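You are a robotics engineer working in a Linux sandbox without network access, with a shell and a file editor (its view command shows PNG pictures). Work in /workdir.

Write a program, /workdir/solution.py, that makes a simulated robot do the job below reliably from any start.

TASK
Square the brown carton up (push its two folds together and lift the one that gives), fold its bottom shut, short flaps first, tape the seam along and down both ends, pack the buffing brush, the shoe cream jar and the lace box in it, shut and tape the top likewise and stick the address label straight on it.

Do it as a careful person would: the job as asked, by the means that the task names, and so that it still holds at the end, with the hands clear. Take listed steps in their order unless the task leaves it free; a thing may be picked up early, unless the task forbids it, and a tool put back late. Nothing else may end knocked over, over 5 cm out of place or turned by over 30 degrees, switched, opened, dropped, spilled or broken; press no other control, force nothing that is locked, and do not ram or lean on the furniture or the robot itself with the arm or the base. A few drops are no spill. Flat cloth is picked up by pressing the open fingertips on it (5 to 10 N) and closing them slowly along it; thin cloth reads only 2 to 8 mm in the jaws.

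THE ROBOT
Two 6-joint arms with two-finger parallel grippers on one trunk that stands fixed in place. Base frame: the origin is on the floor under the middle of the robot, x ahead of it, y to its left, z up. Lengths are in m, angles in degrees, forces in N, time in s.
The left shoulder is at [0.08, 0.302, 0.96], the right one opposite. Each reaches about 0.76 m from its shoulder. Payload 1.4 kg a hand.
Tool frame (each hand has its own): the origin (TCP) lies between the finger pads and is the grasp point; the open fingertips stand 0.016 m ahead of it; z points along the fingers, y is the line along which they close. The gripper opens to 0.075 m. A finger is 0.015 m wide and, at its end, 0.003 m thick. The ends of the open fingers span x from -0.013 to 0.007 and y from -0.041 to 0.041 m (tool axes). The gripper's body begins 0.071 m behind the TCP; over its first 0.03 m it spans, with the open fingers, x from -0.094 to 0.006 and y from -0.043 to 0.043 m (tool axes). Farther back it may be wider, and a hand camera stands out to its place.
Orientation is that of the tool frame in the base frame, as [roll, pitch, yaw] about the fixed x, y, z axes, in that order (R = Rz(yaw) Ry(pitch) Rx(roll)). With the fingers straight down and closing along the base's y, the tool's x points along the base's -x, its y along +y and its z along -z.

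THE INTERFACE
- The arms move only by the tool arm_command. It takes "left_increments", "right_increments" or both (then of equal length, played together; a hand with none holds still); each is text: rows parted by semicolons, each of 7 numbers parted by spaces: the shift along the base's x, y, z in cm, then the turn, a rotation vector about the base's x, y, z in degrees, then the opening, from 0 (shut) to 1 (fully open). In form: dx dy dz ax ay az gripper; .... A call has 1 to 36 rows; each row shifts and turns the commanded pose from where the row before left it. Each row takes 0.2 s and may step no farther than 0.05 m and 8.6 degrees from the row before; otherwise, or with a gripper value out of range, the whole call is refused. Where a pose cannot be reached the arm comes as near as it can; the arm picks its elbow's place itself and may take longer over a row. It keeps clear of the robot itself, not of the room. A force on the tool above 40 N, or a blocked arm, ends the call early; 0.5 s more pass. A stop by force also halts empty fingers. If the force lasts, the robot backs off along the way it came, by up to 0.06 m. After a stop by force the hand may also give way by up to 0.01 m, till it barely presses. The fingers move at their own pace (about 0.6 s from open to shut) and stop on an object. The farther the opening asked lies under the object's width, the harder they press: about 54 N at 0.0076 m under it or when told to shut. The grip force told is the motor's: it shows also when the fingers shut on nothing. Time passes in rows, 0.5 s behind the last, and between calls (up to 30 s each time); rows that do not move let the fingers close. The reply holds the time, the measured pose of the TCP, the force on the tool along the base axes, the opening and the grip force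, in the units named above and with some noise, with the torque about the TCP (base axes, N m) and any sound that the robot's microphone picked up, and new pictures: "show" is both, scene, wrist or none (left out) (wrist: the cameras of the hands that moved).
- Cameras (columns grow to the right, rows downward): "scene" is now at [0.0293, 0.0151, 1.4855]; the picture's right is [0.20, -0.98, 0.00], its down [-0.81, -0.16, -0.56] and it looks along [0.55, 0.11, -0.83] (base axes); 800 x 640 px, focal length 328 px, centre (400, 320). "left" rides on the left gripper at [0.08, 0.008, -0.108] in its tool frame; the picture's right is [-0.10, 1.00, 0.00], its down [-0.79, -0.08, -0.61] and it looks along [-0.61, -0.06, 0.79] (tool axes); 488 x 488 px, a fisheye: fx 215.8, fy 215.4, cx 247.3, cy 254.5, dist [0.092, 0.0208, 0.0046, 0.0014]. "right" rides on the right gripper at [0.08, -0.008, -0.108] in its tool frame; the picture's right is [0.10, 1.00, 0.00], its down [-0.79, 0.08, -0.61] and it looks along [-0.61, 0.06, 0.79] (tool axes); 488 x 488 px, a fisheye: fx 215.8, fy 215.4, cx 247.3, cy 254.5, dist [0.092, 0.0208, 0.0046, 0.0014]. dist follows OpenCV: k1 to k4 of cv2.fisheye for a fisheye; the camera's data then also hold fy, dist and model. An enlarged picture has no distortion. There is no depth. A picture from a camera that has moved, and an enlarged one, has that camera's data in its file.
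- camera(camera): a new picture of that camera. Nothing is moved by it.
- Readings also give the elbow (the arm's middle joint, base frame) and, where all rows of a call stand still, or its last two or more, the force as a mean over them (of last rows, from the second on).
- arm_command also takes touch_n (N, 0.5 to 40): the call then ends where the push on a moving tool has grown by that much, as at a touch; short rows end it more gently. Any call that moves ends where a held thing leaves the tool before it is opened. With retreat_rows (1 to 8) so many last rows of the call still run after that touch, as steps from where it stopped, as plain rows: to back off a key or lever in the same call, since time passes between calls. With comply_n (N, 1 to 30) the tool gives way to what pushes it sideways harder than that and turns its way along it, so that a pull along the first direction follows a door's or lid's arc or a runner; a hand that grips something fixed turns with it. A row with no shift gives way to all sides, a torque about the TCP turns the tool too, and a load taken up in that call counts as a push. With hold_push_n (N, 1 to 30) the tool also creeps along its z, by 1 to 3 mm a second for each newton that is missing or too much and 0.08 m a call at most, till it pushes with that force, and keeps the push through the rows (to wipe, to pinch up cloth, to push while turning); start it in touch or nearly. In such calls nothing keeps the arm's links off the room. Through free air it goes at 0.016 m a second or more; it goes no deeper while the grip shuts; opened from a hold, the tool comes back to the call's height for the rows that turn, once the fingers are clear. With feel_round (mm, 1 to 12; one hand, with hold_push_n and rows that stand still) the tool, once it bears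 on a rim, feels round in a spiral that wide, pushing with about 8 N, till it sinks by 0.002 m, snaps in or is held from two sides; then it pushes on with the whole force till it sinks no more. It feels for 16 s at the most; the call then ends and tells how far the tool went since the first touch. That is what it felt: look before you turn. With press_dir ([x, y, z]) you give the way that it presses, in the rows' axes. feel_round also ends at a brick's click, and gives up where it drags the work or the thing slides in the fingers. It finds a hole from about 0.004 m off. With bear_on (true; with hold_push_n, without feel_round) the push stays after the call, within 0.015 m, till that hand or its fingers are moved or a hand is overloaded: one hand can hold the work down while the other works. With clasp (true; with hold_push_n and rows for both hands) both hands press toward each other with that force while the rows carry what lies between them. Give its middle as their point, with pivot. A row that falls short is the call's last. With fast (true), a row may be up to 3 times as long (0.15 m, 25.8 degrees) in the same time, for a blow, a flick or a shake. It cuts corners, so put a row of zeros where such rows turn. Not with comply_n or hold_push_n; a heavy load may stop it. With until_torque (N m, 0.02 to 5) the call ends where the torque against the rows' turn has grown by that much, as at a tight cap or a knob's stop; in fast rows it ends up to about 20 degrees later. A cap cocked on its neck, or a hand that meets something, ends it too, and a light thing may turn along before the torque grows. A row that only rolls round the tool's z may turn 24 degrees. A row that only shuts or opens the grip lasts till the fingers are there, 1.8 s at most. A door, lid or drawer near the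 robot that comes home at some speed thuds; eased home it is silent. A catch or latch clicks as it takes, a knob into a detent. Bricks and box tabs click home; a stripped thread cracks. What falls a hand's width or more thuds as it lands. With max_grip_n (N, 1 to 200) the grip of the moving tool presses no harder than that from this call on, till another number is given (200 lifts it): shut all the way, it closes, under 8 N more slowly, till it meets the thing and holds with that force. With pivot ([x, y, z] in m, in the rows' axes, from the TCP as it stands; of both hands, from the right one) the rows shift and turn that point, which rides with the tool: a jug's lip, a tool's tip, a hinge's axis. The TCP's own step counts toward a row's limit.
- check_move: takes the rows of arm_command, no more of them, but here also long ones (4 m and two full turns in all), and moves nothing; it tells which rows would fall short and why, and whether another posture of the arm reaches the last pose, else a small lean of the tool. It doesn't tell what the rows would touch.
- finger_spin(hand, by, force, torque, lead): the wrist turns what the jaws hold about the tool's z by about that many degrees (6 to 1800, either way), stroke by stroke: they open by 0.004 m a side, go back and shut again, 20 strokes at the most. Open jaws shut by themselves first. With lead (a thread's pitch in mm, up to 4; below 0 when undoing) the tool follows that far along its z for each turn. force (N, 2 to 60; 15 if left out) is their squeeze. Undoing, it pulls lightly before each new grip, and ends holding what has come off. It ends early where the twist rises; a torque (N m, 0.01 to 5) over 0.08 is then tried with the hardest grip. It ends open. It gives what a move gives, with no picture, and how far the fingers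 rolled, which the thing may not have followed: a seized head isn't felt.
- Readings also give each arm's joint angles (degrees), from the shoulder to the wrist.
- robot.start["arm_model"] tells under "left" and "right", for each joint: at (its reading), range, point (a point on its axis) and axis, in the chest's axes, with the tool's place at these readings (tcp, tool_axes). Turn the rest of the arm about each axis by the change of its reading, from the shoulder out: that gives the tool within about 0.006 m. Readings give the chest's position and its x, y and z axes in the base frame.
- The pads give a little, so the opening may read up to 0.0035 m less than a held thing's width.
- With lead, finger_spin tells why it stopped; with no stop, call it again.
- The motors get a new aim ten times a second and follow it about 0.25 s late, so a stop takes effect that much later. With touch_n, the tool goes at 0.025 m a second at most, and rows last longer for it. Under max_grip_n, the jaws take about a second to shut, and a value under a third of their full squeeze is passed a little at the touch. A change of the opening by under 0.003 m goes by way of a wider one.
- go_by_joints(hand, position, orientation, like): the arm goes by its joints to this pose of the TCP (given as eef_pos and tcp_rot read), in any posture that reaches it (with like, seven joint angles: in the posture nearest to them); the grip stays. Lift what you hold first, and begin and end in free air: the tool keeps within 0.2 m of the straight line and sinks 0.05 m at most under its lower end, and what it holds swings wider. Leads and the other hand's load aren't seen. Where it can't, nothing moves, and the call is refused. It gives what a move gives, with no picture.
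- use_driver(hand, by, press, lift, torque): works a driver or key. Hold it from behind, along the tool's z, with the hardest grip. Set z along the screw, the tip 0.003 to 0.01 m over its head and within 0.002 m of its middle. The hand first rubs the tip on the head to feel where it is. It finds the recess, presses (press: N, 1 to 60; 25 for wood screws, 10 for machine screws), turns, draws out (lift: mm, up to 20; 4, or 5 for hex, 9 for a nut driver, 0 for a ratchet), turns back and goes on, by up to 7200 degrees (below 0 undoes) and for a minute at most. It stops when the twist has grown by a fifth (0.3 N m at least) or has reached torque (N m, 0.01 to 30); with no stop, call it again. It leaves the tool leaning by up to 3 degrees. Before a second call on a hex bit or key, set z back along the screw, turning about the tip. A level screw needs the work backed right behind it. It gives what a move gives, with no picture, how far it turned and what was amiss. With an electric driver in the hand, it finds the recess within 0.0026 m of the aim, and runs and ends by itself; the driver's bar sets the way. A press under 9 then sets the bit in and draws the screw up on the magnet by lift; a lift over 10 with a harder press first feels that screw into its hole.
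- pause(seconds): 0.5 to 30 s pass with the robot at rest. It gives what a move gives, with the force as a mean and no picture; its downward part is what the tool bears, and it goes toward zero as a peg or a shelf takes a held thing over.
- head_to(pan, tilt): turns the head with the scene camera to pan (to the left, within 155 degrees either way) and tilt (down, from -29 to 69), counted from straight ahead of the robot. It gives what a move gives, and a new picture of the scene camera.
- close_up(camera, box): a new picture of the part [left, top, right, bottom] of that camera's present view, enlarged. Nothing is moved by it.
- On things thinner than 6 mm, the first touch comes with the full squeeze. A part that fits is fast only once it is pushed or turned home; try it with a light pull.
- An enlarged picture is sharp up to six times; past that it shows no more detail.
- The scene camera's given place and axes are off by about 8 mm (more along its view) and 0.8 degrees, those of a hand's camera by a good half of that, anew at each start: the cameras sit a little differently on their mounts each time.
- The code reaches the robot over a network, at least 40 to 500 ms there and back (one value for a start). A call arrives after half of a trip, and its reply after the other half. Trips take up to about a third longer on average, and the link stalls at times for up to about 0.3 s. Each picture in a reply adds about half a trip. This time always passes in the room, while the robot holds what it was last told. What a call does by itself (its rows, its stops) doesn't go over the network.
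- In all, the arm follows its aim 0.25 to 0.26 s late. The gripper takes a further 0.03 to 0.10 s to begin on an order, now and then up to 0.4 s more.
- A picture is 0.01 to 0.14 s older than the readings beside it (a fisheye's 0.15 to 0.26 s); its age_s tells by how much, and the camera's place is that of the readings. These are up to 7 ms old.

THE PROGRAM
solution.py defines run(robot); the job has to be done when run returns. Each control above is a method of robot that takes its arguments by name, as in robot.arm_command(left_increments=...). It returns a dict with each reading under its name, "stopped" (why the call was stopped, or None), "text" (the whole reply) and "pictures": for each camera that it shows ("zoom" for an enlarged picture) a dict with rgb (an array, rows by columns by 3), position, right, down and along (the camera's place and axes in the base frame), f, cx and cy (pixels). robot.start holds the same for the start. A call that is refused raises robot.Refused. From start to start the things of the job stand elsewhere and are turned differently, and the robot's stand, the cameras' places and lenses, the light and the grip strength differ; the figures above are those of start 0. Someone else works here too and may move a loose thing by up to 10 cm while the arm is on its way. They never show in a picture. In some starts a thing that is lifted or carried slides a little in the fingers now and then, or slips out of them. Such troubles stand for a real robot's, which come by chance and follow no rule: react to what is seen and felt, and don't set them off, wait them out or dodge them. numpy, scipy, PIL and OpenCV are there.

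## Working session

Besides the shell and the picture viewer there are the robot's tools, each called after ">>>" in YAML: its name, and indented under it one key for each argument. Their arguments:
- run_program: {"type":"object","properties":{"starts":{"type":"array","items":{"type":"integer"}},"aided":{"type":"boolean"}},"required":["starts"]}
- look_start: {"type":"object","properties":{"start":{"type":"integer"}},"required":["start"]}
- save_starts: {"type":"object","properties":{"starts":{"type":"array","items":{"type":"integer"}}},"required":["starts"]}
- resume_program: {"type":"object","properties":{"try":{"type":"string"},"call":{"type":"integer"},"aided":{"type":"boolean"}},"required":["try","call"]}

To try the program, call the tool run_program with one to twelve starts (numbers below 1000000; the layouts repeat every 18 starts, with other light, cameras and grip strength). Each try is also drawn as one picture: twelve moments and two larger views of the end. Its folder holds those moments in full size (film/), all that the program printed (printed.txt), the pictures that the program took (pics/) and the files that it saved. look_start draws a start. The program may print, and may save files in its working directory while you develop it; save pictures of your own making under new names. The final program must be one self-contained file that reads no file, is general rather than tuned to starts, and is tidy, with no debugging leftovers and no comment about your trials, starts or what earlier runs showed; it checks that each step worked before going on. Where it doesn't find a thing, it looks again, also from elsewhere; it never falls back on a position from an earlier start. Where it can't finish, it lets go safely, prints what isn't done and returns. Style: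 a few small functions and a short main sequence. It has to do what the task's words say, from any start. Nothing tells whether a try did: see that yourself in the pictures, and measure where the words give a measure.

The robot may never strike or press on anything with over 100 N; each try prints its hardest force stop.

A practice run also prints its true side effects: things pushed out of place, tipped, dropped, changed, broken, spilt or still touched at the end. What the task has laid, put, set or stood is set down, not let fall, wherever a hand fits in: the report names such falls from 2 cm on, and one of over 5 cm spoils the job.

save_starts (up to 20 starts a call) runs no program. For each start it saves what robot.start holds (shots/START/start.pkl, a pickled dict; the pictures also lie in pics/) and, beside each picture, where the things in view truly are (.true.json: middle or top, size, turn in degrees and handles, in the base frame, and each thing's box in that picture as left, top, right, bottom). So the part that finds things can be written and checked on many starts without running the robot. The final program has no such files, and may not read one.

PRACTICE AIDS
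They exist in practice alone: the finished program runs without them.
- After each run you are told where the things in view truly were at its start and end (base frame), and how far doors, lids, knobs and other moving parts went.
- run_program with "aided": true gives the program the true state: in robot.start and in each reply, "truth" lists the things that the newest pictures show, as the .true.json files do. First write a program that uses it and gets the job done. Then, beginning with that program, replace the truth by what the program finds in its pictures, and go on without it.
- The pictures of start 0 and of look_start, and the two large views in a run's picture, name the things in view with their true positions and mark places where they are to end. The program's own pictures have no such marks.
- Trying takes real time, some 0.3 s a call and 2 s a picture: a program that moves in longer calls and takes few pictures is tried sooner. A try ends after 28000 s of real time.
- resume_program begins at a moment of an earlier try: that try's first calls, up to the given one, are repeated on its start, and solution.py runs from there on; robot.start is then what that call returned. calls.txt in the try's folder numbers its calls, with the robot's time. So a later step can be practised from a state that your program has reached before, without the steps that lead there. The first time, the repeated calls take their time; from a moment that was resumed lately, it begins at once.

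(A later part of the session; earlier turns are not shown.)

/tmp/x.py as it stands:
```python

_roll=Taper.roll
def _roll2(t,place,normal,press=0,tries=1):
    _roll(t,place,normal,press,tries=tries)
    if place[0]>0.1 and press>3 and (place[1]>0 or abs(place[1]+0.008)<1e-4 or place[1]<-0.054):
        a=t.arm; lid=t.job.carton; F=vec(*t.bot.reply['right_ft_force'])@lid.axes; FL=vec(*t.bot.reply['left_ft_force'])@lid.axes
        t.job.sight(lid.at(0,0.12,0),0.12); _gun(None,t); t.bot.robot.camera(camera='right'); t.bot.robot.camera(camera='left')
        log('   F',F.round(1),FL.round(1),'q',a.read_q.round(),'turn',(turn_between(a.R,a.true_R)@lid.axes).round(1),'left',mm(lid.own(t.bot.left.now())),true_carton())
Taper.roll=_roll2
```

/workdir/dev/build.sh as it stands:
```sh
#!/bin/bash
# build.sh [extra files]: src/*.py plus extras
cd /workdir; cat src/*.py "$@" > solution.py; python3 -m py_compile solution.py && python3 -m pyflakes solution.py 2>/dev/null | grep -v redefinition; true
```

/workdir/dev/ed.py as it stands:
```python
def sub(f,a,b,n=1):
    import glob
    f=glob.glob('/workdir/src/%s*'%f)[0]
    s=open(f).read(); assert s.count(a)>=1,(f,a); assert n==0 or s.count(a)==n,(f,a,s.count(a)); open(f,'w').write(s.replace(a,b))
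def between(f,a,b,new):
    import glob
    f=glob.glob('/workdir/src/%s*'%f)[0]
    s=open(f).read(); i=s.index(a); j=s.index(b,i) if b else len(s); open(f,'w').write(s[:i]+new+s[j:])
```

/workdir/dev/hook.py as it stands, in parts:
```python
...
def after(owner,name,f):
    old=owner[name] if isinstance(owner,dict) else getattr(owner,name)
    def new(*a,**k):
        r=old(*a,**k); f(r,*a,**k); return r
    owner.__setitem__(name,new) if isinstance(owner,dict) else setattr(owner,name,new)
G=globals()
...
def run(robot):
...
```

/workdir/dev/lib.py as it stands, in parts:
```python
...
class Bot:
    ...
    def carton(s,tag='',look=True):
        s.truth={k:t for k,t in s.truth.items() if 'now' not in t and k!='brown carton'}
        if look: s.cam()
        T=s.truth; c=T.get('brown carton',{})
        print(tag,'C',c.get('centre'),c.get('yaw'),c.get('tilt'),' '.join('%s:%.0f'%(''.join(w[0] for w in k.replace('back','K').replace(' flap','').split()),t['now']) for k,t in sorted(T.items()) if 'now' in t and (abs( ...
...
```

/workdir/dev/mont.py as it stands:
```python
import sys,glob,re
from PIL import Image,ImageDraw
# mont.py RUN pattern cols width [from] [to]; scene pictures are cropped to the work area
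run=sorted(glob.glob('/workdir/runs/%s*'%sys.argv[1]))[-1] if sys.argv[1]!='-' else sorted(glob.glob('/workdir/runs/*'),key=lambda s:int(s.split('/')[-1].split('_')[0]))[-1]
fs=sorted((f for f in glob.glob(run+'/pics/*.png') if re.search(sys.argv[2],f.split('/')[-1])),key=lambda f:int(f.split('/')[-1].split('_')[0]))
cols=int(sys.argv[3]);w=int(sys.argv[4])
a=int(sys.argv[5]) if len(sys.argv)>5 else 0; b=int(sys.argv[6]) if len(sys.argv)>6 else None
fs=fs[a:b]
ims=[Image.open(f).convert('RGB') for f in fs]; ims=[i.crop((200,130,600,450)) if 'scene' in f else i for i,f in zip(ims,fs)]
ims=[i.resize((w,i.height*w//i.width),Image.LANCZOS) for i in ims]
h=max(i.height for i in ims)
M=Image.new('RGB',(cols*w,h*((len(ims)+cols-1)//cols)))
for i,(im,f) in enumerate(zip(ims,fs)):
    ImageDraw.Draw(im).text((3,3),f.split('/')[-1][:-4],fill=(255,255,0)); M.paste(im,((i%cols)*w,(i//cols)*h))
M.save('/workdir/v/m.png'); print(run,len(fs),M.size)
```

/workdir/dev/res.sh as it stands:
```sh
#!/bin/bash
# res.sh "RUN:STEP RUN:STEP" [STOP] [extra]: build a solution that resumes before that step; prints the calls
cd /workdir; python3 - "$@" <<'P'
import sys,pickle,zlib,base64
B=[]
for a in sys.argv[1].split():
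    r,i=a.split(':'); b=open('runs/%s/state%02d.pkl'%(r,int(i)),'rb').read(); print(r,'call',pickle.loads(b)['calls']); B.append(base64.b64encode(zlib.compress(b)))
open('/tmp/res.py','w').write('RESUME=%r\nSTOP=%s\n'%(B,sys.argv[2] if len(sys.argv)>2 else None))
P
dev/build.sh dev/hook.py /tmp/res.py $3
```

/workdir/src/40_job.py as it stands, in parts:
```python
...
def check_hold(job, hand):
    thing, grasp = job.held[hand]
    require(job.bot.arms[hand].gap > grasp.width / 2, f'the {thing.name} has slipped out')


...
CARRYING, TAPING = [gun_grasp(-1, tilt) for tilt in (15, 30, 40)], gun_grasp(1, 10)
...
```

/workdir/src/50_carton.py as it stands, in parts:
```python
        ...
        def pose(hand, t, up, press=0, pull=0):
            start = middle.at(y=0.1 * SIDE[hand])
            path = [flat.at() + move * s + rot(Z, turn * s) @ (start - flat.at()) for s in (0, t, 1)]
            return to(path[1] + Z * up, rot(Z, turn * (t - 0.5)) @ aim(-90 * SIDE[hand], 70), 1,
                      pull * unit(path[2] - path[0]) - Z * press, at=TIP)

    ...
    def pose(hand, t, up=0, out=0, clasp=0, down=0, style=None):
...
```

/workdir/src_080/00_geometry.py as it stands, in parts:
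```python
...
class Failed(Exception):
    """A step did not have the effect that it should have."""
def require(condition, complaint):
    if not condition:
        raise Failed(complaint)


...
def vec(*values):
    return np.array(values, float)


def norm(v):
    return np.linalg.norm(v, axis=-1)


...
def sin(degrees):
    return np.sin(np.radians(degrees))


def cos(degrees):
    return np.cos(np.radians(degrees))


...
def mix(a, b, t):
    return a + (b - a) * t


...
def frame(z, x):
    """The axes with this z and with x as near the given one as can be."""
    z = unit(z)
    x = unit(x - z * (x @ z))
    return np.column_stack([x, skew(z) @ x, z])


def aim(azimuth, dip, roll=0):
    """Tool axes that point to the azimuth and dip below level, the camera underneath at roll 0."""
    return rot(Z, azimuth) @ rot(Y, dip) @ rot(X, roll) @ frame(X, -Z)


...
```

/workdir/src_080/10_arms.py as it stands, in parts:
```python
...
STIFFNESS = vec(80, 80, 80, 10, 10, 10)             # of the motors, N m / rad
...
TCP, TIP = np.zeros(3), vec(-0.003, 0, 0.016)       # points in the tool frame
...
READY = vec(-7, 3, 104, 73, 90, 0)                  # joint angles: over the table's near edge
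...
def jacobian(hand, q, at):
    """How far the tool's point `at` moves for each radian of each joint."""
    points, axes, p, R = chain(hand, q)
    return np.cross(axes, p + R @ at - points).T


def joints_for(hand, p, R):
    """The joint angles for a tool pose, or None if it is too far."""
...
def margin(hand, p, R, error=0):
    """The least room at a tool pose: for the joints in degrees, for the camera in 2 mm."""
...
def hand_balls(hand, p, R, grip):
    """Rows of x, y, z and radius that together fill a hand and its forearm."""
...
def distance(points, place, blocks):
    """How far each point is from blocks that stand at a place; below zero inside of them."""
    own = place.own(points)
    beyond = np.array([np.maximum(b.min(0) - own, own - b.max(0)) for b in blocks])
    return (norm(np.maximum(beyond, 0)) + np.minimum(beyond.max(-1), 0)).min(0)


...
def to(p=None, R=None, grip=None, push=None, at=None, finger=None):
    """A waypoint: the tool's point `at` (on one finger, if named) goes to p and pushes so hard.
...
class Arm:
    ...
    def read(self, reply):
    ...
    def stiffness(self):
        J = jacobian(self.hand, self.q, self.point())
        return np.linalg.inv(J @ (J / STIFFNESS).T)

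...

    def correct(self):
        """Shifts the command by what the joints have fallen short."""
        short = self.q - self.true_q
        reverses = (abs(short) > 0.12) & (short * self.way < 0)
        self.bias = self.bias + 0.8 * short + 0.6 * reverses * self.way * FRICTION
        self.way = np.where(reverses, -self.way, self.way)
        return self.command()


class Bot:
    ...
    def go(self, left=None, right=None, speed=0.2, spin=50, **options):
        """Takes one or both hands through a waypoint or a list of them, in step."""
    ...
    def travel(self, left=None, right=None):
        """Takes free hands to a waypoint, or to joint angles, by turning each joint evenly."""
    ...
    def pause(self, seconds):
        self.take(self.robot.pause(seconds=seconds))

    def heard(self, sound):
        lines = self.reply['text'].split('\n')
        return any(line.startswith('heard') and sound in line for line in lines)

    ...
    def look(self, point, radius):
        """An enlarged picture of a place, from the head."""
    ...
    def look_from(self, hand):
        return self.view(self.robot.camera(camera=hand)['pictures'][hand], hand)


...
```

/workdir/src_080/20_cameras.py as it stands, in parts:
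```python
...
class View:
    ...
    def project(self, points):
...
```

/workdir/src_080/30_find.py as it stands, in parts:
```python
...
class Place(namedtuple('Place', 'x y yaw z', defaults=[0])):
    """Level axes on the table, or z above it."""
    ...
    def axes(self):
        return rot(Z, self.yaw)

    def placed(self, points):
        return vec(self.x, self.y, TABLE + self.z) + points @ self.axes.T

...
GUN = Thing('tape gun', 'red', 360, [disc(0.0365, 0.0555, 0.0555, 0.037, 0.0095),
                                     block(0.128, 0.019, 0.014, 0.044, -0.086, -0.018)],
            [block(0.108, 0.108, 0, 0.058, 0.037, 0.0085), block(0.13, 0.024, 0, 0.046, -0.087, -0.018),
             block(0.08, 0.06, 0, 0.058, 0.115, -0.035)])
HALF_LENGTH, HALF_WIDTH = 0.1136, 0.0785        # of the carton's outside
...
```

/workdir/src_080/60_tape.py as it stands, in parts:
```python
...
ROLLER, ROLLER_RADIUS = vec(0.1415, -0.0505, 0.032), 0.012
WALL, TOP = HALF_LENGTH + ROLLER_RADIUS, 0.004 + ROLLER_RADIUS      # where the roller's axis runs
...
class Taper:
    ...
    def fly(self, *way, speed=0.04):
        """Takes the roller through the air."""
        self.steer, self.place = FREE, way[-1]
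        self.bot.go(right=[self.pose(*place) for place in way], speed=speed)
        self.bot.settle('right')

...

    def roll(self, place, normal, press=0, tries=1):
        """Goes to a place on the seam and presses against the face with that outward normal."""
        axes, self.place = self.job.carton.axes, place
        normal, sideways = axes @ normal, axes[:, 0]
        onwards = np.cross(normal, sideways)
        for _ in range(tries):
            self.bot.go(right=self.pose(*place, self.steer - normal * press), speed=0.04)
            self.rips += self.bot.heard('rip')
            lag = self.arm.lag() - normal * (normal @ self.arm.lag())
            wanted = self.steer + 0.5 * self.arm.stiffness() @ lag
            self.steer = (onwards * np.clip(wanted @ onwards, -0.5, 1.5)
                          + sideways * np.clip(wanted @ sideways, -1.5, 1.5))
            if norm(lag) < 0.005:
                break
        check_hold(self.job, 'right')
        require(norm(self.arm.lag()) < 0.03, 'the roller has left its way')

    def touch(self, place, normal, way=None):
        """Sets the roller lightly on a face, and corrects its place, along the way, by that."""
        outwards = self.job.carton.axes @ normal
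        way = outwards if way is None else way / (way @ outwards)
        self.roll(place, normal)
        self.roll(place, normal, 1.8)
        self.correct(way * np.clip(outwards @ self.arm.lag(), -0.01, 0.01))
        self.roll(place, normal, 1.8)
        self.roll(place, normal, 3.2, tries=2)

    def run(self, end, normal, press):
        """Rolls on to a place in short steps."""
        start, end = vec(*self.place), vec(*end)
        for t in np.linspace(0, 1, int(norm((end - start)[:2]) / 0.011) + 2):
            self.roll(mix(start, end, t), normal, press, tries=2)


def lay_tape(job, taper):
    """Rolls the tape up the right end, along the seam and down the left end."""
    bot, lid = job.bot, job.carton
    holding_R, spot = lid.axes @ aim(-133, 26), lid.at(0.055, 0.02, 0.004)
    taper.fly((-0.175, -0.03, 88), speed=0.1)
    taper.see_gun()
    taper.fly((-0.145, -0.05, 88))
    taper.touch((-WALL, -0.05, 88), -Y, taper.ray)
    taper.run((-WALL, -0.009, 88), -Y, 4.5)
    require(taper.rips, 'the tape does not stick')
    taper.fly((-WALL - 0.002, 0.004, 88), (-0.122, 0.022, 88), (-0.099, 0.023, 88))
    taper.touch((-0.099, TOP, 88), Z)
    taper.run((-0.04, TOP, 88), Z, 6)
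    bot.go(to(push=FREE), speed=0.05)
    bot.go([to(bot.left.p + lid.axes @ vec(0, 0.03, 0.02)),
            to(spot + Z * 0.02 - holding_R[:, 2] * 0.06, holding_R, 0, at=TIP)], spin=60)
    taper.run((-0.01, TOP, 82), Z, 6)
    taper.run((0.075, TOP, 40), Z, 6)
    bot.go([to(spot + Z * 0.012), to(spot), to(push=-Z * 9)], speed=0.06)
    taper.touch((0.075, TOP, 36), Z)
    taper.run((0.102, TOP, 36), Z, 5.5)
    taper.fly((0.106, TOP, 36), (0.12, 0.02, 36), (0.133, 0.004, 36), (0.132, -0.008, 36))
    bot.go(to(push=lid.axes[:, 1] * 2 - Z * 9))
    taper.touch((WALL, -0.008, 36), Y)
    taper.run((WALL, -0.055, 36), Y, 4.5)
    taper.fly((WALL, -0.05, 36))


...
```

View /workdir/v/a.png

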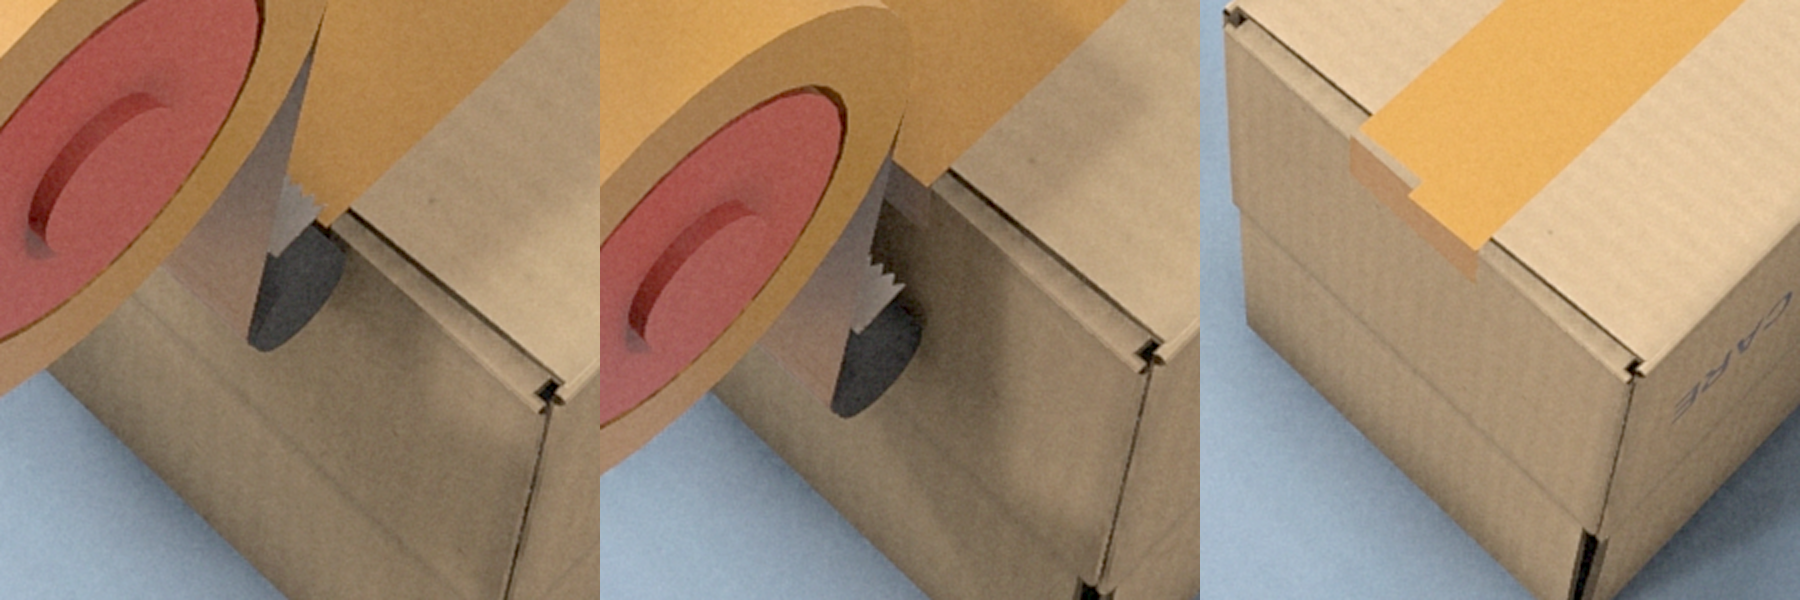

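```bash
cd /workdir; python3 - <<'E'
exec(open('/workdir/dev/ed.py').read())
sub('60',"bot.go(to(push=lid.axes[:, 1] * 2 - Z * 9))","bot.go(to(push=lid.axes[:, 1] * 3.5 - Z * 9))")
sub('60',"taper.run((WALL, -0.055, 36), Y, 4.5)","taper.run((WALL, -0.055, 36), Y, 6.5)")
E
sed -i "s/; t.bot.robot.camera(camera='right'); t.bot.robot.camera(camera='left')//" /tmp/x.py; dev/res.sh "080_start6:12 080_start1:12" 13 /tmp/x.py
```

```text
080_start6 call 282
080_start1 call 287
```

>>> resume_program:
  try: "080_start6"
  call: 282
  aided: true

```text
start 6: the program ran to its end; ended at 650 s after 129 calls; force stops 0; side effects: none; picture: runs/089_start6/film.png
truly, at the start (base frame, m): brown carton middle [0.446, 0.013, 0.742], turned -13.0 degrees; buffing brush middle [0.428, 0.23, 0.757], turned 34.0 degrees; brown carton inside top [0.436, -0.03, 0.818], turned -13.0 degrees; shoe cream jar middle [0.502, -0.237, 0.76], turned -142.0 degrees; lace box middle [0.539, 0.359, 0.752], turned -15.0 degrees; address label middle [0.657, 0.223, 0.815], turned -76.0 degrees; brown carton left top flap middle [0.43, 0.104, 0.748], turned to 0.0 degrees (shut 90.0, open 0.0); brown carton front top flap middle [0.465, 0.1, 0.742], turned to 0.0 degrees (shut 90.0, open 0.0); brown carton left bottom flap middle [0.393, -0.062, 0.748], turned to 0.0 degrees (shut 90.0, open 0.0); brown carton left wall middle [0.411, 0.021, 0.748], turned to 2.0 degrees (shut 90.0, open 0.0); brown carton front bottom flap middle [0.426, -0.073, 0.742], turned to 0.0 degrees (shut 90.0, open 0.0); brown carton back top flap middle [0.612, 0.067, 0.751], turned to 0.0 degrees (shut 90.0, open 0.0); brown carton back wall middle [0.592, -0.02, 0.751], turned to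 178.0 degrees (shut 90.0, open 0.0); label feeder middle [0.683, 0.229, 0.777], turned -76.0 degrees; brown carton back bottom flap middle [0.572, -0.107, 0.751], turned to 0.0 degrees (shut 90.0, open 0.0)
truly, at the end (base frame, m): brown carton middle [0.414, -0.185, 0.866], turned -40.0 degrees; buffing brush middle [0.434, 0.382, 0.757], turned 96.0 degrees; brown carton inside top [0.463, -0.126, 0.911], turned -40.0 degrees; shoe cream jar middle [0.387, -0.362, 0.761], turned -137.0 degrees; lace box middle [0.539, 0.359, 0.752], turned -15.0 degrees; address label middle [0.657, 0.223, 0.815], turned -76.0 degrees; brown carton front bottom flap middle [0.438, -0.156, 0.917], turned to 90.3 degrees (shut 90.0, open 0.0); brown carton front top flap middle [0.414, -0.184, 0.778], turned to 1.4 degrees (shut 90.0, open 0.0); brown carton left bottom flap middle [0.409, -0.082, 0.913], turned to 90.0 degrees (shut 90.0, open 0.0); brown carton right bottom flap middle [0.523, -0.175, 0.912], turned to 91.1 degrees (shut 90.0, open 0.0); brown carton right wall middle [0.551, -0.201, 0.866], turned to 87.6 degrees (shut 90.0, open 0.0); brown carton left wall middle [0.381, -0.056, 0.866], turned to 87.6 degrees (shut 90.0, open 0.0); brown carton back bottom flap middle [0.493, -0.101, 0.917], turned to 90.3 degrees (shut 90.0, open 0.0); red tape gun middle [0.494, -0.483, 0.769], turned -105.0 degrees; brown carton left top flap middle [0.381, -0.056, 0.782], turned to 0.9 degrees (shut 90.0, open 0.0); brown carton back wall middle [0.518, -0.072, 0.866], turned to 92.4 degrees (shut 90.0, open 0.0)
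truly, parts that move: brown carton left top flap turns from 90 (shut) to 0 (open) degrees: 0 at the start, 0 to 1.1 on the way, 0.9 at the end; brown carton front top flap turns from 90 (shut) to 0 (open) degrees: 0 at the start, 0 to 2.8 on the way, 1.4 at the end; brown carton left bottom flap turns from 90 (shut) to 0 (open) degrees: 0 at the start, 0 to 90.8 on the way, 90 at the end; brown carton left wall turns from 90 (shut) to 0 (open) degrees: 2 at the start, 2 to 87.6 on the way, 87.6 at the end; brown carton front bottom flap turns from 90 (shut) to 0 (open) degrees: 0 at the start, 0 to 90.4 on the way, 90.3 at the end; brown carton back top flap turns from 90 (shut) to 0 (open) degrees: 0 at the start, -0.8 to 2.3 on the way, 0 at the end; brown carton back wall turns from 90 (shut) to 0 (open) degrees: 178 at the start, 92.4 to 178 on the way, 92.4 at the end; brown carton back bottom flap turns from 90 (shut) to 0 (open) degrees: 0 at the start, -1.3 to 90.3 on the way, 90.3 at the end
DONE
```

>>> resume_program:
  try: "080_start1"
  call: 287
  aided: true

```text
start 1: the program ran to its end; ended at 649 s after 124 calls; force stops 0; side effects: none; picture: runs/090_start1/film.png
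truly, at the start (base frame, m): brown carton middle [0.401, -0.001, 0.742], turned -66.0 degrees; buffing brush middle [0.368, 0.178, 0.757], turned 0.0 degrees; brown carton inside top [0.36, -0.02, 0.818], turned -66.0 degrees; shoe cream jar middle [0.507, -0.47, 0.76], turned 24.0 degrees; lace box middle [0.339, 0.3, 0.752], turned -146.0 degrees; address label middle [0.502, 0.29, 0.815], turned -75.0 degrees; brown carton front bottom flap middle [0.32, -0.038, 0.742], turned to 0.0 degrees (shut 90.0, open 0.0); brown carton left bottom flap middle [0.309, -0.004, 0.748], turned to 0.0 degrees (shut 90.0, open 0.0); brown carton back bottom flap middle [0.382, -0.174, 0.751], turned to 0.0 degrees (shut 90.0, open 0.0); brown carton left wall middle [0.387, 0.031, 0.748], turned to 2.0 degrees (shut 90.0, open 0.0); brown carton back wall middle [0.463, -0.138, 0.751], turned to 178.0 degrees (shut 90.0, open 0.0); brown carton left top flap middle [0.464, 0.066, 0.748], turned to 0.0 degrees (shut 90.0, open 0.0); label feeder middle [0.527, 0.297, 0.777], turned -75.0 degrees; brown carton front top flap middle [0.482, 0.035, 0.742], turned to 0.0 degrees (shut 90.0, open 0.0); brown carton back top flap middle [0.544, -0.101, 0.751], turned to 0.0 degrees (shut 90.0, open 0.0); red tape gun middle [0.445, -0.332, 0.769], turned -1.0 degrees
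truly, at the end (base frame, m): brown carton middle [0.416, -0.183, 0.866], turned -41.0 degrees; buffing brush middle [0.346, 0.401, 0.757], turned 0.0 degrees; brown carton inside top [0.467, -0.125, 0.911], turned -41.0 degrees; shoe cream jar middle [0.389, -0.46, 0.761], turned 25.0 degrees; lace box middle [0.466, 0.428, 0.752], turned -57.0 degrees; address label middle [0.502, 0.29, 0.815], turned -75.0 degrees; brown carton front bottom flap middle [0.441, -0.154, 0.917], turned to 90.2 degrees (shut 90.0, open 0.0); brown carton front top flap middle [0.417, -0.182, 0.778], turned to 1.0 degrees (shut 90.0, open 0.0); brown carton right bottom flap middle [0.525, -0.174, 0.913], turned to 91.0 degrees (shut 90.0, open 0.0); brown carton left bottom flap middle [0.412, -0.079, 0.913], turned to 90.0 degrees (shut 90.0, open 0.0); label feeder middle [0.527, 0.297, 0.777], turned -75.0 degrees; brown carton right wall middle [0.553, -0.2, 0.866], turned to 87.6 degrees (shut 90.0, open 0.0); brown carton back bottom flap middle [0.497, -0.1, 0.917], turned to 90.3 degrees (shut 90.0, open 0.0); brown carton left wall middle [0.385, -0.053, 0.866], turned to 87.6 degrees (shut 90.0, open 0.0); red tape gun middle [0.494, -0.477, 0.769], turned -106.0 degrees; brown carton left top flap middle [0.385, -0.053, 0.782], turned to 0.8 degrees (shut 90.0, open 0.0)
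truly, parts that move: brown carton front bottom flap turns from 90 (shut) to 0 (open) degrees: 0 at the start, 0 to 90.4 on the way, 90.2 at the end; brown carton left bottom flap turns from 90 (shut) to 0 (open) degrees: 0 at the start, 0 to 90.2 on the way, 90 at the end; brown carton back bottom flap turns from 90 (shut) to 0 (open) degrees: 0 at the start, -1.3 to 90.3 on the way, 90.3 at the end; brown carton left wall turns from 90 (shut) to 0 (open) degrees: 2 at the start, 2 to 87.6 on the way, 87.6 at the end; brown carton back wall turns from 90 (shut) to 0 (open) degrees: 178 at the start, 92.4 to 178 on the way, 92.4 at the end; brown carton left top flap turns from 90 (shut) to 0 (open) degrees: 0 at the start, 0 to 0.9 on the way, 0.8 at the end; brown carton front top flap turns from 90 (shut) to 0 (open) degrees: 0 at the start, 0 to 3.2 on the way, 1 at the end; brown carton back top flap turns from 90 (shut) to 0 (open) degrees: 0 at the start, -1.4 to 1 on the way, -0.1 at the end
DONE
```

```bash
cd /workdir; for r in 089_start6 090_start1; do awk '/roll 102/{f=1} /cut_tape/{f=0} f' runs/$r/log.txt | grep -v '      \. \(roll\|fly\)' | cut -c1-200 | head -24; done
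```

```text
[370 t599]     roll 102 16 e36 N5.5 at 1 102 19 steer [ 1.1 -0.3  0. ] rips 13 RIP
[371 t599]   gun -4 -0 3 pitch 0.1 now 1 102 19 true 2 95 14 tilt [ 0.1 -0.3  0.2]
[371 t599]    F [-3.  -1.9 -0.2] [-0.8  1.6 11.7] q [ 72.  -5. 135. -32. 125. -53.] turn [ 0.1 -0.8  0.1] left 53 12 17 true (452 -113 46) z866 tilt 90 Kb:90 Kw:92 fb:90 lb:90 lw:88 rb:91 rw:88
[374 t604]       . lay_tape:1715 l 478 -68 934 lag -1 8 -14 g0 off 108/21
[375 t604]     roll 126 -8 e36 N0.0 at 0 130 -11 steer [-0.6 -0.   0.5] rips 13 
[376 t605]     roll 126 -8 e36 N1.8 at 2 132 -12 steer [-1.5  0.   0.5] rips 13 
[377 t606]     roll 126 -8 e36 N1.8 at -3 127 -11 steer [-1.   0.   0.5] rips 13 
[378 t606]     roll 126 -8 e36 N3.2 at -3 127 -10 steer [-0.6 -0.   0.4] rips 14 RIP
[379 t606]   gun 1 4 4 pitch 0.1 now -3 127 -10 true -5 122 -9 tilt [ 0.1 -0.8  2. ]
[379 t606]    F [-2.6  1.7 -2.7] [ 0.3 -0.3 13. ] q [ 77.   1. 135. -37. 132. -53.] turn [ 0.6 -0.  -0.3] left 50 14 18 true (452 -113 46) z866 tilt 90 Kb:90 Kw:92 fb:90 lb:90 lw:88 rb:91 rw:88
[379 t606]   touched 1 4 4 pitch 0.1 now -3 127 -10 
[381 t608]     roll 126 -8 e36 N6.5 at -11 111 -5 steer [ 1.5 -0.  -1.5] rips 14 
[382 t608]   gun 1 4 4 pitch 0.1 now -11 111 -5 true -3 123 -4 tilt [ 0.1 -0.8  2.1]
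[382 t608]    F [-3.1  2.5 -2.9] [ 1.4 -1.4 12.4] q [ 77.   1. 135. -36. 133. -56.] turn [-2.4  1.1 -2.2] left 50 15 18 true (463 -126 50) z866 tilt 90 Kb:90 Kw:92 fb:90 lb:90 lw:88 rb:91 rw:88
[384 t610]     roll 126 -17 e36 N6.5 at -11 111 -17 steer [ 1.5 -0.  -1.5] rips 14 
[386 t612]     roll 126 -27 e36 N6.5 at -11 111 -26 steer [ 1.5 -0.  -1.5] rips 15 
[388 t614]     roll 126 -36 e36 N6.5 at -12 111 -36 steer [ 1.5 -0.  -1.5] rips 15 
[390 t615]     roll 126 -46 e36 N6.5 at -11 111 -45 steer [ 1.5 -0.  -1.5] rips 16 
[392 t617]     roll 126 -55 e36 N6.5 at -11 111 -56 steer [ 1.5 -0.  -1.5] rips 16 
[393 t617]   gun 1 4 4 pitch 0.1 now -11 111 -56 true -3 123 -55 tilt [ 0.2 -1.   2.2]
[393 t617]    F [-1.1  3.4 -1.4] [-0.4 -0.6 13. ] q [ 77.   9. 140. -50. 133. -56.] turn [-2.4  1.2 -2. ] left 50 15 17 true (463 -126 50) z866 tilt 90 Kb:90 Kw:92 fb:90 lb:90 lw:88 rb:91 rw:88
[370 t599]     roll 102 16 e36 N5.5 at -0 101 18 steer [0.6 0.1 0. ] rips 14 RIP
[371 t599]   gun -4 -1 1 pitch 0.5 now -0 101 18 true -1 96 13 tilt [ 0.1 -0.6  0.3]
[371 t599]    F [-2.5 -1.9  0.5] [ 0.5  1.9 11.3] q [ 74.  -5. 133. -31. 128. -47.] turn [-0.3 -0.4  0.7] left 55 16 13 true (453 -110 44) z866 tilt 90 Kb:90 Kw:92 fb:90 lb:90 lw:88 rb:91 rw:88
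[374 t603]       . lay_tape:1715 l 475 -63 929 lag 1 3 -9 g0 off 98/20
[375 t604]     roll 126 -8 e36 N0.0 at 2 130 -9 steer [-0.6 -0.   0.4] rips 14 
[376 t605]     roll 126 -8 e36 N1.8 at 3 131 -9 steer [-1.5  0.   0.5] rips 14 
[377 t605]     roll 126 -8 e36 N1.8 at -2 127 -9 steer [-1.1  0.   0.4] rips 14 
[378 t606]     roll 126 -8 e36 N3.2 at -1 127 -9 steer [-0.9  0.   0.4] rips 15 RIP
[379 t606]   gun 0 2 1 pitch 0.5 now -1 127 -9 true -7 124 -10 tilt [ 0.3 -1.4  1.5]
[379 t606]    F [-1.5  0.5 -4.4] [ 1.8 -1.6 12.7] q [ 79.   2. 132. -37. 135. -47.] turn [ 0.3 -0.2 -0.1] left 51 19 13 true (453 -110 44) z866 tilt 90 Kb:90 Kw:92 fb:90 lb:90 lw:88 rb:91 rw:88
[379 t606]   touched 0 2 1 pitch 0.5 now -1 127 -9 
[381 t608]     roll 126 -8 e36 N6.5 at -13 107 1 steer [ 1.5 -0.  -1.5] rips 15 
[382 t608]   gun 0 2 1 pitch 0.5 now -13 107 1 true -6 123 2 tilt [ 0.2 -1.1  1.9]
[382 t608]    F [-2.8  3.3 -3.1] [ 0.2  0.1 13.2] q [ 78.   2. 132. -36. 138. -51.] turn [-3.9  1.  -2.7] left 51 19 13 true (466 -125 49) z866 tilt 90 Kb:90 Kw:92 fb:90 lb:90 lw:88 rb:91 rw:88
[384 t610]     roll 126 -17 e36 N6.5 at -12 108 -14 steer [ 1.5 -0.  -1.5] rips 15 
[386 t612]     roll 126 -27 e36 N6.5 at -12 108 -24 steer [ 1.5 -0.  -1.5] rips 15 
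[388 t614]     roll 126 -36 e36 N6.5 at -12 108 -34 steer [ 1.5 -0.  -1.5] rips 15 
[390 t615]     roll 126 -46 e36 N6.5 at -12 109 -44 steer [ 1.5 -0.  -1.5] rips 15 
[392 t617]     roll 126 -55 e36 N6.5 at -12 108 -54 steer [ 1.5 -0.  -1.5] rips 15 
[393 t617]   gun 0 2 1 pitch 0.5 now -12 108 -54 true -6 124 -52 tilt [ 0.3 -1.9  2. ]
[393 t617]    F [-0.6  5.8 -0.2] [-0.2 -0.6 12.6] q [ 78.  10. 138. -49. 137. -50.] turn [-3.1  1.4 -1.7] left 50 19 13 true (466 -125 49) z866 tilt 90 Kb:90 Kw:92 fb:90 lb:90 lw:88 rb:91 rw:88
```

```bash
cd /workdir; for s in 0 1 5 6 7 9 10 13; do echo "s$s"; grep -E 'roll 126 -(8|27|55) e36 N4.5|roll 126 -8 e36 N3.2' runs/080_start$s/log.txt | sed 's/.*roll 126//; s/e36//; s/steer//; s/rips//; s/RIP//' | paste - - - - | cut -c1-220; done; python3 - <<'E'
exec(open('/workdir/dev/off.py').read())
at=TAPING.R.T@(ROLLER-TAPING.p); lid=Place(0.453,-0.112,46,0.1765)
for z in (0.1765,0.1025):
  for slope in (36,25,45):
    lid=lid._replace(z=z); nose=-vec(0,cos(slope),sin(slope)); R=lid.axes@frame(-X,nose)@TAPING.R; p=lid.at(0,WALL,-0.03)-R@at
    q=joints_for('right',p,R); J=lid.axes.T@jacobian('right',q,at); C=J@(J/STIFFNESS).T; w,v=np.linalg.eigh(C)
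    print(z,slope,q.round(),'mm/N',(w*1e3).round(1),'stiff',v[:,0].round(2),'margin %.0f'%margin('right',p,R))
E
```

```text
s0
 -8  N3.2 at -2 127 -8  [ 0.6 -0.  -0. ]  15 	 -8  N4.5 at -1 128 -9  [ 0.8 -0.  -0.1]  15 	 -27  N4.5 at -1 128 -25  [ 1.5 -0.  -1. ]  16 	 -55  N4.5 at -2 127 -55  [ 1.5 -0.  -1.5]  16 
s1
 -8  N3.2 at -0 127 -11  [-1.2 -0.   0.5]  15 	 -8  N4.5 at -8 117 -6  [ 1.5  0.  -1.5]  15 	 -27  N4.5 at -9 116 -30  [ 1.5  0.  -1.5]  15 	 -55  N4.5 at -9 117 -58  [ 1.5  0.  -1.5]  15 
 -8  N3.2 at -2 127 -8  [ 0. -0. -0.]  16 	 -8  N4.5 at -1 128 -9  [ 0.  -0.   0.1]  17 	 -27  N4.5 at -0 128 -27  [ 0.3 -0.  -0.1]  18 	 -55  N4.5 at -0 128 -55  [ 0.5  0.  -0.3]  20 
s5
 -8  N3.2 at -2 127 -12  [-1.3  0.   0.5]  16 	 -8  N4.5 at -9 117 -9  [ 1.5 -0.  -1.5]  16 	 -27  N4.5 at -8 116 -30  [ 1.5 -0.  -1.5]  16 	 -55  N4.5 at -9 117 -59  [ 1.5 -0.  -1.5]  16 
s6
 -8  N3.2 at -4 127 -9  [ 0.7 -0.  -0.4]  14 	 -8  N4.5 at -4 127 -9  [ 1.5  0.  -0.8]  14 	 -27  N4.5 at -3 126 -28  [ 1.5  0.  -1.5]  14 	 -55  N4.5 at -3 126 -55  [ 1.5  0.  -1.5]  14 
s7
 -8  N3.2 at -4 127 -10  [ 0.6  0.  -0.1]  13 	 -8  N4.5 at -4 128 -11  [ 1.2  0.  -0.2]  14 	 -27  N4.5 at 1 126 -26  [ 1.4 -0.  -0.5]  14 	 -55  N4.5 at 0 126 -55  [ 1.4  0.  -0.8]  15 
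 -8  N3.2 at -0 127 -9  [-1.1  0.   0.5]  15 	 -8  N4.5 at 1 128 -9  [-1.5 -0.   0.5]  16 	 -27  N4.5 at -2 128 -29  [-0.9 -0.   0.3]  17 	 -55  N4.5 at -3 127 -54  [ 1.   0.  -0.7]  19 
s9
 -8  N3.2 at -4 124 -7  [ 0.2  0.  -0.2]  16 	 -8  N4.5 at -6 119 -6  [ 1.5 -0.  -1.5]  16 	 -27  N4.5 at -6 119 -26  [ 1.5 -0.  -1.5]  16 	 -55  N4.5 at -6 119 -54  [ 1.5 -0.  -1.5]  16 
s10
 -8  N3.2 at -1 127 -10  [-1.1 -0.   0.5]  16 	 -8  N4.5 at -8 115 -6  [ 1.5  0.  -1.5]  16 	 -27  N4.5 at -8 115 -27  [ 1.5  0.  -1.5]  16 	 -55  N4.5 at -9 115 -55  [ 1.5  0.  -1.5]  16 
 -8  N3.2 at -0 128 -10  [-0.2 -0.   0.5]  16 	 -8  N4.5 at 1 129 -11  [-0.8  0.   0.5]  16 	 -27  N4.5 at -0 129 -27  [-0.8  0.   0.5]  17 	 -55  N4.5 at -2 128 -56  [ 0.2 -0.   0.1]  19 
s13
 -8  N3.2 at -4 127 -12  [ 0.4 -0.   0.5]  16 	 -8  N4.5 at -3 126 -11  [ 1.5 -0.   0.4]  16 	 -27  N4.5 at 1 125 -24  [ 1.5  0.  -0.5]  17 	 -55  N4.5 at 1 126 -54  [ 1.2  0.  -0.6]  18 
0.1765 36 [ 79.   2. 138. -42. 131. -49.] mm/N [ 1.   7.5 13.6] stiff [ 0.7  -0.56 -0.44] margin 37
0.1765 25 [ 83.  12. 138. -54. 136. -61.] mm/N [ 1.1  6.6 12.7] stiff [-0.67  0.65  0.36] margin 34
0.1765 45 [ 74.  -6. 137. -33. 124. -41.] mm/N [ 0.8  8.5 14.4] stiff [ 0.71 -0.47 -0.52] margin 38
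0.1025 36 [ 79.  16. 144. -63. 131. -49.] mm/N [ 0.9  7.1 14.3] stiff [-0.68  0.55  0.48] margin 25
0.1025 25 [ 83.  29. 141. -74. 136. -61.] mm/N [ 1.1  6.3 13.3] stiff [-0.66  0.65  0.38] margin 14
0.1025 45 [ 74.   7. 146. -54. 124. -41.] mm/N [ 0.7  8.2 15.2] stiff [ 0.69 -0.47 -0.55] margin 29
```

```bash
cd /workdir; python3 dev/mont.py 090_start1 'zoom' 3 600 -5 -2
```

```text
/workdir/runs/090_start1 3 (1800, 480)
```

View /workdir/v/m.png

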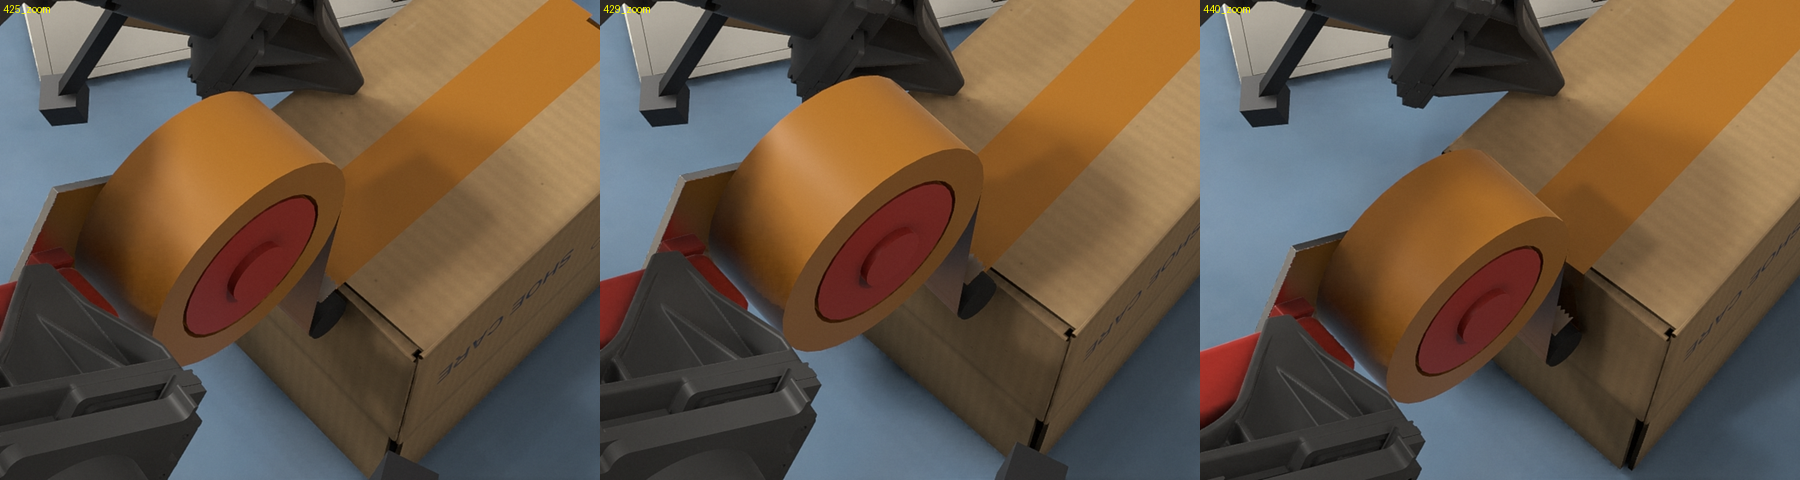

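```bash
cd /workdir; for s in 0 1 5 6 7 9 10 13; do echo -n "s$s: "; grep -E '  roll ' runs/080_start$s/log.txt | awk '{r=$(NF); if(r=="RIP") r=$(NF-1); if(r!=p && r>0){ if($4==-126||$4==-99||$4>100) printf "%s(%s,%s,%s) ", r,$4,$5,$7}; p=r}'; echo; done; python3 - <<'E'
exec(open('/workdir/dev/off.py').read())
at=TAPING.R.T@(ROLLER-TAPING.p)
for z in (0.1765,0.1025):
  lid=Place(0.453,-0.112,45,z); G=[]
  for along,up,slope in ((0.075,TOP,36),(0.102,TOP,36),(WALL,-0.008,36),(WALL,-0.058,36)):
    nose=-vec(0,cos(slope),sin(slope)); A=lid.axes@frame(-X,nose); R=A@TAPING.R; p=lid.at(0,along,up)-R@at
    G.append((hand_balls('right',p,R,0.3),lid.at(0,along,up),A))
  for az,dip,y in product((-133,-120,-145),(26,36,46),(0.02,-0.03)):
    R=lid.axes@aim(az,dip); p=lid.at(0.055,y,0.012)-R@TIP; m=margin('left',p,R)
    if m<0: print(z,az,dip,y,'--'); continue
    b=hand_balls('left',p,R,0); gaps=[]
    for rb,ro,A in G:
        own=(b[:,:3]-ro)@A+ROLLER
        gaps.append(min((distance(Place(0,0,0).placed(own),Place(0,0,0),GUN.bulk)-b[:,3]).min(),(norm(b[:,None,:3]-rb[None,:,:3])-b[:,3,None]-rb[None,:,3]).min()))
    q=joints_for('left',p,R); J=jacobian('left',q,TIP); give=J.T@Z/STIFFNESS
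    print(z,az,dip,y,'m %.0f'%m,'gap %.0f'%(1e3*min(gaps)),'maxN %.1f'%min(0.108/norm(jacobian('left',q,TCP)@give),0.46/abs(give).max()))
E
```

```text
s0: 1(-126,-40,N4.5) 2(-126,-30,N4.5) 3(-126,-9,N4.5) 4(-99,16,N1.8) 15(102,16,N5.5) 16(126,-27,N4.5) 
s1: 1(-126,-40,N4.5) 2(-126,-9,N4.5) 3(-99,16,N1.8) 14(102,16,N5.5) 15(126,-8,N3.2) 1(-126,-50,N3.2) 2(-126,-40,N4.5) 3(-126,-30,N4.5) 4(-126,-9,N4.5) 5(-99,16,N6.0) 16(102,16,N5.5) 17(126,-8,N4.5) 18(126,-27,N4.5) 19(126,-46,N4.5) 20(126,-55,N4.5) 
s5: 1(-126,-30,N4.5) 2(-126,-19,N4.5) 3(-126,-9,N4.5) 4(-99,16,N1.8) 15(102,16,N5.5) 16(126,-8,N3.2) 
s6: 1(-126,-30,N4.5) 2(-126,-19,N4.5) 3(-99,16,N1.8) 14(102,16,N5.5) 
s7: 1(-126,-30,N4.5) 2(-126,-19,N4.5) 3(-99,16,N1.8) 14(126,-8,N4.5) 15(126,-36,N4.5) 1(-126,-50,N4.5) 2(-126,-30,N4.5) 3(-126,-19,N4.5) 4(-99,16,N3.2) 15(102,16,N5.5) 16(126,-8,N4.5) 17(126,-27,N4.5) 18(126,-36,N4.5) 19(126,-55,N4.5) 
s9: 1(-126,-40,N4.5) 2(-126,-30,N4.5) 3(-126,-9,N4.5) 4(-99,16,N6.0) 15(102,16,N5.5) 16(126,-8,N3.2) 
s10: 1(-126,-50,N4.5) 2(-126,-30,N4.5) 3(-126,-9,N4.5) 4(-99,16,N1.8) 15(102,16,N5.5) 16(126,-8,N3.2) 1(-126,-50,N4.5) 2(-126,-30,N4.5) 3(-126,-9,N4.5) 4(-99,16,N6.0) 15(102,16,N5.5) 16(126,-8,N3.2) 17(126,-27,N4.5) 18(126,-46,N4.5) 19(126,-55,N4.5) 
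s13: 1(-126,-50,N4.5) 2(-126,-30,N4.5) 3(-126,-9,N4.5) 4(-99,16,N3.2) 15(102,16,N5.5) 16(126,-8,N3.2) 17(126,-27,N4.5) 18(126,-46,N4.5) 
0.1765 -133 26 0.02 m 36 gap 22 maxN 14.2
0.1765 -133 26 -0.03 m 38 gap 30 maxN 12.8
0.1765 -133 36 0.02 m 44 gap 11 maxN 14.8
0.1765 -133 36 -0.03 m 29 gap 26 maxN 13.5
0.1765 -133 46 0.02 m 37 gap -4 maxN 16.1
0.1765 -133 46 -0.03 --
0.1765 -120 26 0.02 m 48 gap 11 maxN 12.3
0.1765 -120 26 -0.03 m 50 gap 17 maxN 11.2
0.1765 -120 36 0.02 m 54 gap 0 maxN 13.0
0.1765 -120 36 -0.03 m 46 gap 21 maxN 12.0
0.1765 -120 46 0.02 m 50 gap -10 maxN 14.5
0.1765 -120 46 -0.03 m 24 gap 17 maxN 13.5
0.1765 -145 26 0.02 m 28 gap 27 maxN 15.9
0.1765 -145 26 -0.03 m 17 gap 43 maxN 14.4
0.1765 -145 36 0.02 m 33 gap 20 maxN 16.6
0.1765 -145 36 -0.03 --
0.1765 -145 46 0.02 m 17 gap 3 maxN 18.1
0.1765 -145 46 -0.03 --
0.1025 -133 26 0.02 m 36 gap 22 maxN 14.1
0.1025 -133 26 -0.03 m 38 gap 30 maxN 12.7
0.1025 -133 36 0.02 m 44 gap 11 maxN 14.5
0.1025 -133 36 -0.03 m 41 gap 26 maxN 13.1
0.1025 -133 46 0.02 m 50 gap -4 maxN 15.5
0.1025 -133 46 -0.03 m 23 gap 32 maxN 14.2
0.1025 -120 26 0.02 m 48 gap 11 maxN 12.3
0.1025 -120 26 -0.03 m 50 gap 17 maxN 11.2
0.1025 -120 36 0.02 m 54 gap 0 maxN 12.8
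0.1025 -120 36 -0.03 m 55 gap 21 maxN 11.7
0.1025 -120 46 0.02 m 61 gap -10 maxN 14.0
0.1025 -120 46 -0.03 m 39 gap 25 maxN 12.9
0.1025 -145 26 0.02 m 28 gap 27 maxN 15.7
0.1025 -145 26 -0.03 m 29 gap 43 maxN 14.1
0.1025 -145 36 0.02 m 38 gap 20 maxN 16.2
0.1025 -145 36 -0.03 m 14 gap 34 maxN 14.6
0.1025 -145 46 0.02 m 35 gap 3 maxN 17.2
0.1025 -145 46 -0.03 --
```

```bash
cd /workdir; python3 - <<'E'
exec(open('/workdir/dev/ed.py').read())
between('60',"    def roll(self, place, normal, press=0, tries=1):","    def touch(",'''    def roll(self, place, normal, press=0, tries=1):
        """Goes to a place on the seam and presses against the face with that outward normal."""
        axes, self.place = self.job.carton.axes, place
        outwards, sideways, onwards = axes @ normal, axes[:, 0], axes @ np.cross(normal, X)
        for _ in range(tries):
            self.bot.go(right=self.pose(*place, self.steer - outwards * press), speed=0.04)
            self.rips += self.bot.heard('rip')
            lag = self.arm.lag() - outwards * (outwards @ self.arm.lag())
            if normal is Y:     # here a push along the face would ease the roller off it
                self.arm.correct(joints=3)
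            else:
                wanted = self.steer + 0.5 * self.arm.stiffness() @ lag
                self.steer = (onwards * np.clip(wanted @ onwards, -0.5, 1.5)
                              + sideways * np.clip(wanted @ sideways, -1.5, 1.5))
            if norm(lag) < 0.005:
                break
        check_hold(self.job, 'right')
        require(norm(self.arm.lag()) < 0.03, 'the roller has left its way')
        if normal is not Z and press > 3 and outwards @ self.arm.lag() > 0.004:
            self.correct(self.arm.lag() * (1, 1, 0))        # the carton has slid away

''')
sub('60','''            self.roll(mix(start, end, t), normal, press, tries=2)

''','''            self.roll(mix(start, end, t), normal, press, tries=2)

    def stick(self, end, normal, press):
        """Rolls over a stretch, harder each time, till tape is heard to come. Gives that press."""
        start, rips = self.place, self.rips
        for press in press + np.arange(4) * 0.8:
            self.run(end, normal, press)
            if self.rips > rips:
                return press
            self.roll(start, normal, 1)
        raise Failed('the tape does not stick')

''')
sub('60','''    taper.fly((-0.145, -0.05, 88))
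    taper.touch((-WALL, -0.05, 88), -Y, taper.ray)
    taper.run((-WALL, -0.009, 88), -Y, 4.5)
    require(taper.rips, 'the tape does not stick')
''','''    taper.fly((-0.145, -0.058, 88))
    taper.touch((-WALL, -0.058, 88), -Y, taper.ray)
    taper.run((-WALL, -0.009, 88), -Y, taper.stick((-WALL, -0.04, 88), -Y, 5))
''')
sub('60',"lid.at(0.055, 0.02, 0.004)","lid.at(0.055, 0.02, 0.012)")
sub('60',"to(push=-Z * 9)], speed=0.06)","to(push=-Z * 10)], speed=0.06)")
sub('60',"lid.axes[:, 1] * 3.5 - Z * 9","lid.axes[:, 1] * 2 - Z * 10")
sub('60','''    taper.run((WALL, -0.055, 36), Y, 6.5)
    taper.fly((WALL, -0.05, 36))
''','''    taper.stick((WALL, -0.06, 36), Y, taper.stick((WALL, -0.035, 36), Y, 4.2))
    taper.fly((WALL, -0.055, 36))
''')
sub('10','''    def correct(self):
        """Shifts the command by what the joints have fallen short."""
        short = self.q - self.true_q
''','''    def correct(self, joints=6):
        """Shifts the command by what the first so many joints have fallen short."""
        short = (self.q - self.true_q) * (np.arange(6) < joints)
''')
E
cat > /tmp/x.py <<'E'

def _taped(r,job):
    b,lid=job.bot,job.carton
    b.travel(right=to(vec(0.54,-0.33,0.95),aim(70,75),at=TCP)); b.pause(0.5); v=b.look_from('right'); m=v.project(lid.at(0,-HALF_LENGTH,-0.04))
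    z=b.view(b.robot.close_up(camera='right',box=[int(m[0]-60),int(m[1]-60),int(m[0]+60),int(m[1]+60)])['pictures']['zoom'],'right'); b.travel(right=READY); ims=[]
    for s,view in ((-1,z),(1,b.look(lid.at(),0.2))):
        u,w=np.meshgrid(np.arange(-0.08,0.08,0.0007),np.arange(0.012,-0.11,-0.0007)); px=np.float32(view.project(lid.placed(np.dstack([-u*s,u*0+s*HALF_LENGTH,w]))))
        g=cv2.remap(view.rgb,px,None,cv2.INTER_LINEAR); g=np.uint8(np.clip(g*(170/np.percentile(g,80)),0,255))
        for h in (0,0.025,0.05,0.075): cv2.line(g,(0,int((h+0.012)/0.0007)),(25,int((h+0.012)/0.0007)),(255,0,0),1)
        ims.append(g)
    cv2.imwrite('ends%d.png'%job.turns,np.hstack(ims)[...,::-1])
after(G,'tape',_taped)
E
cp /tmp/x.py dev/x_ends.py; dev/res.sh "080_start6:12 080_start1:12" 13 dev/x_ends.py
```

```text
080_start6 call 282
080_start1 call 287
```

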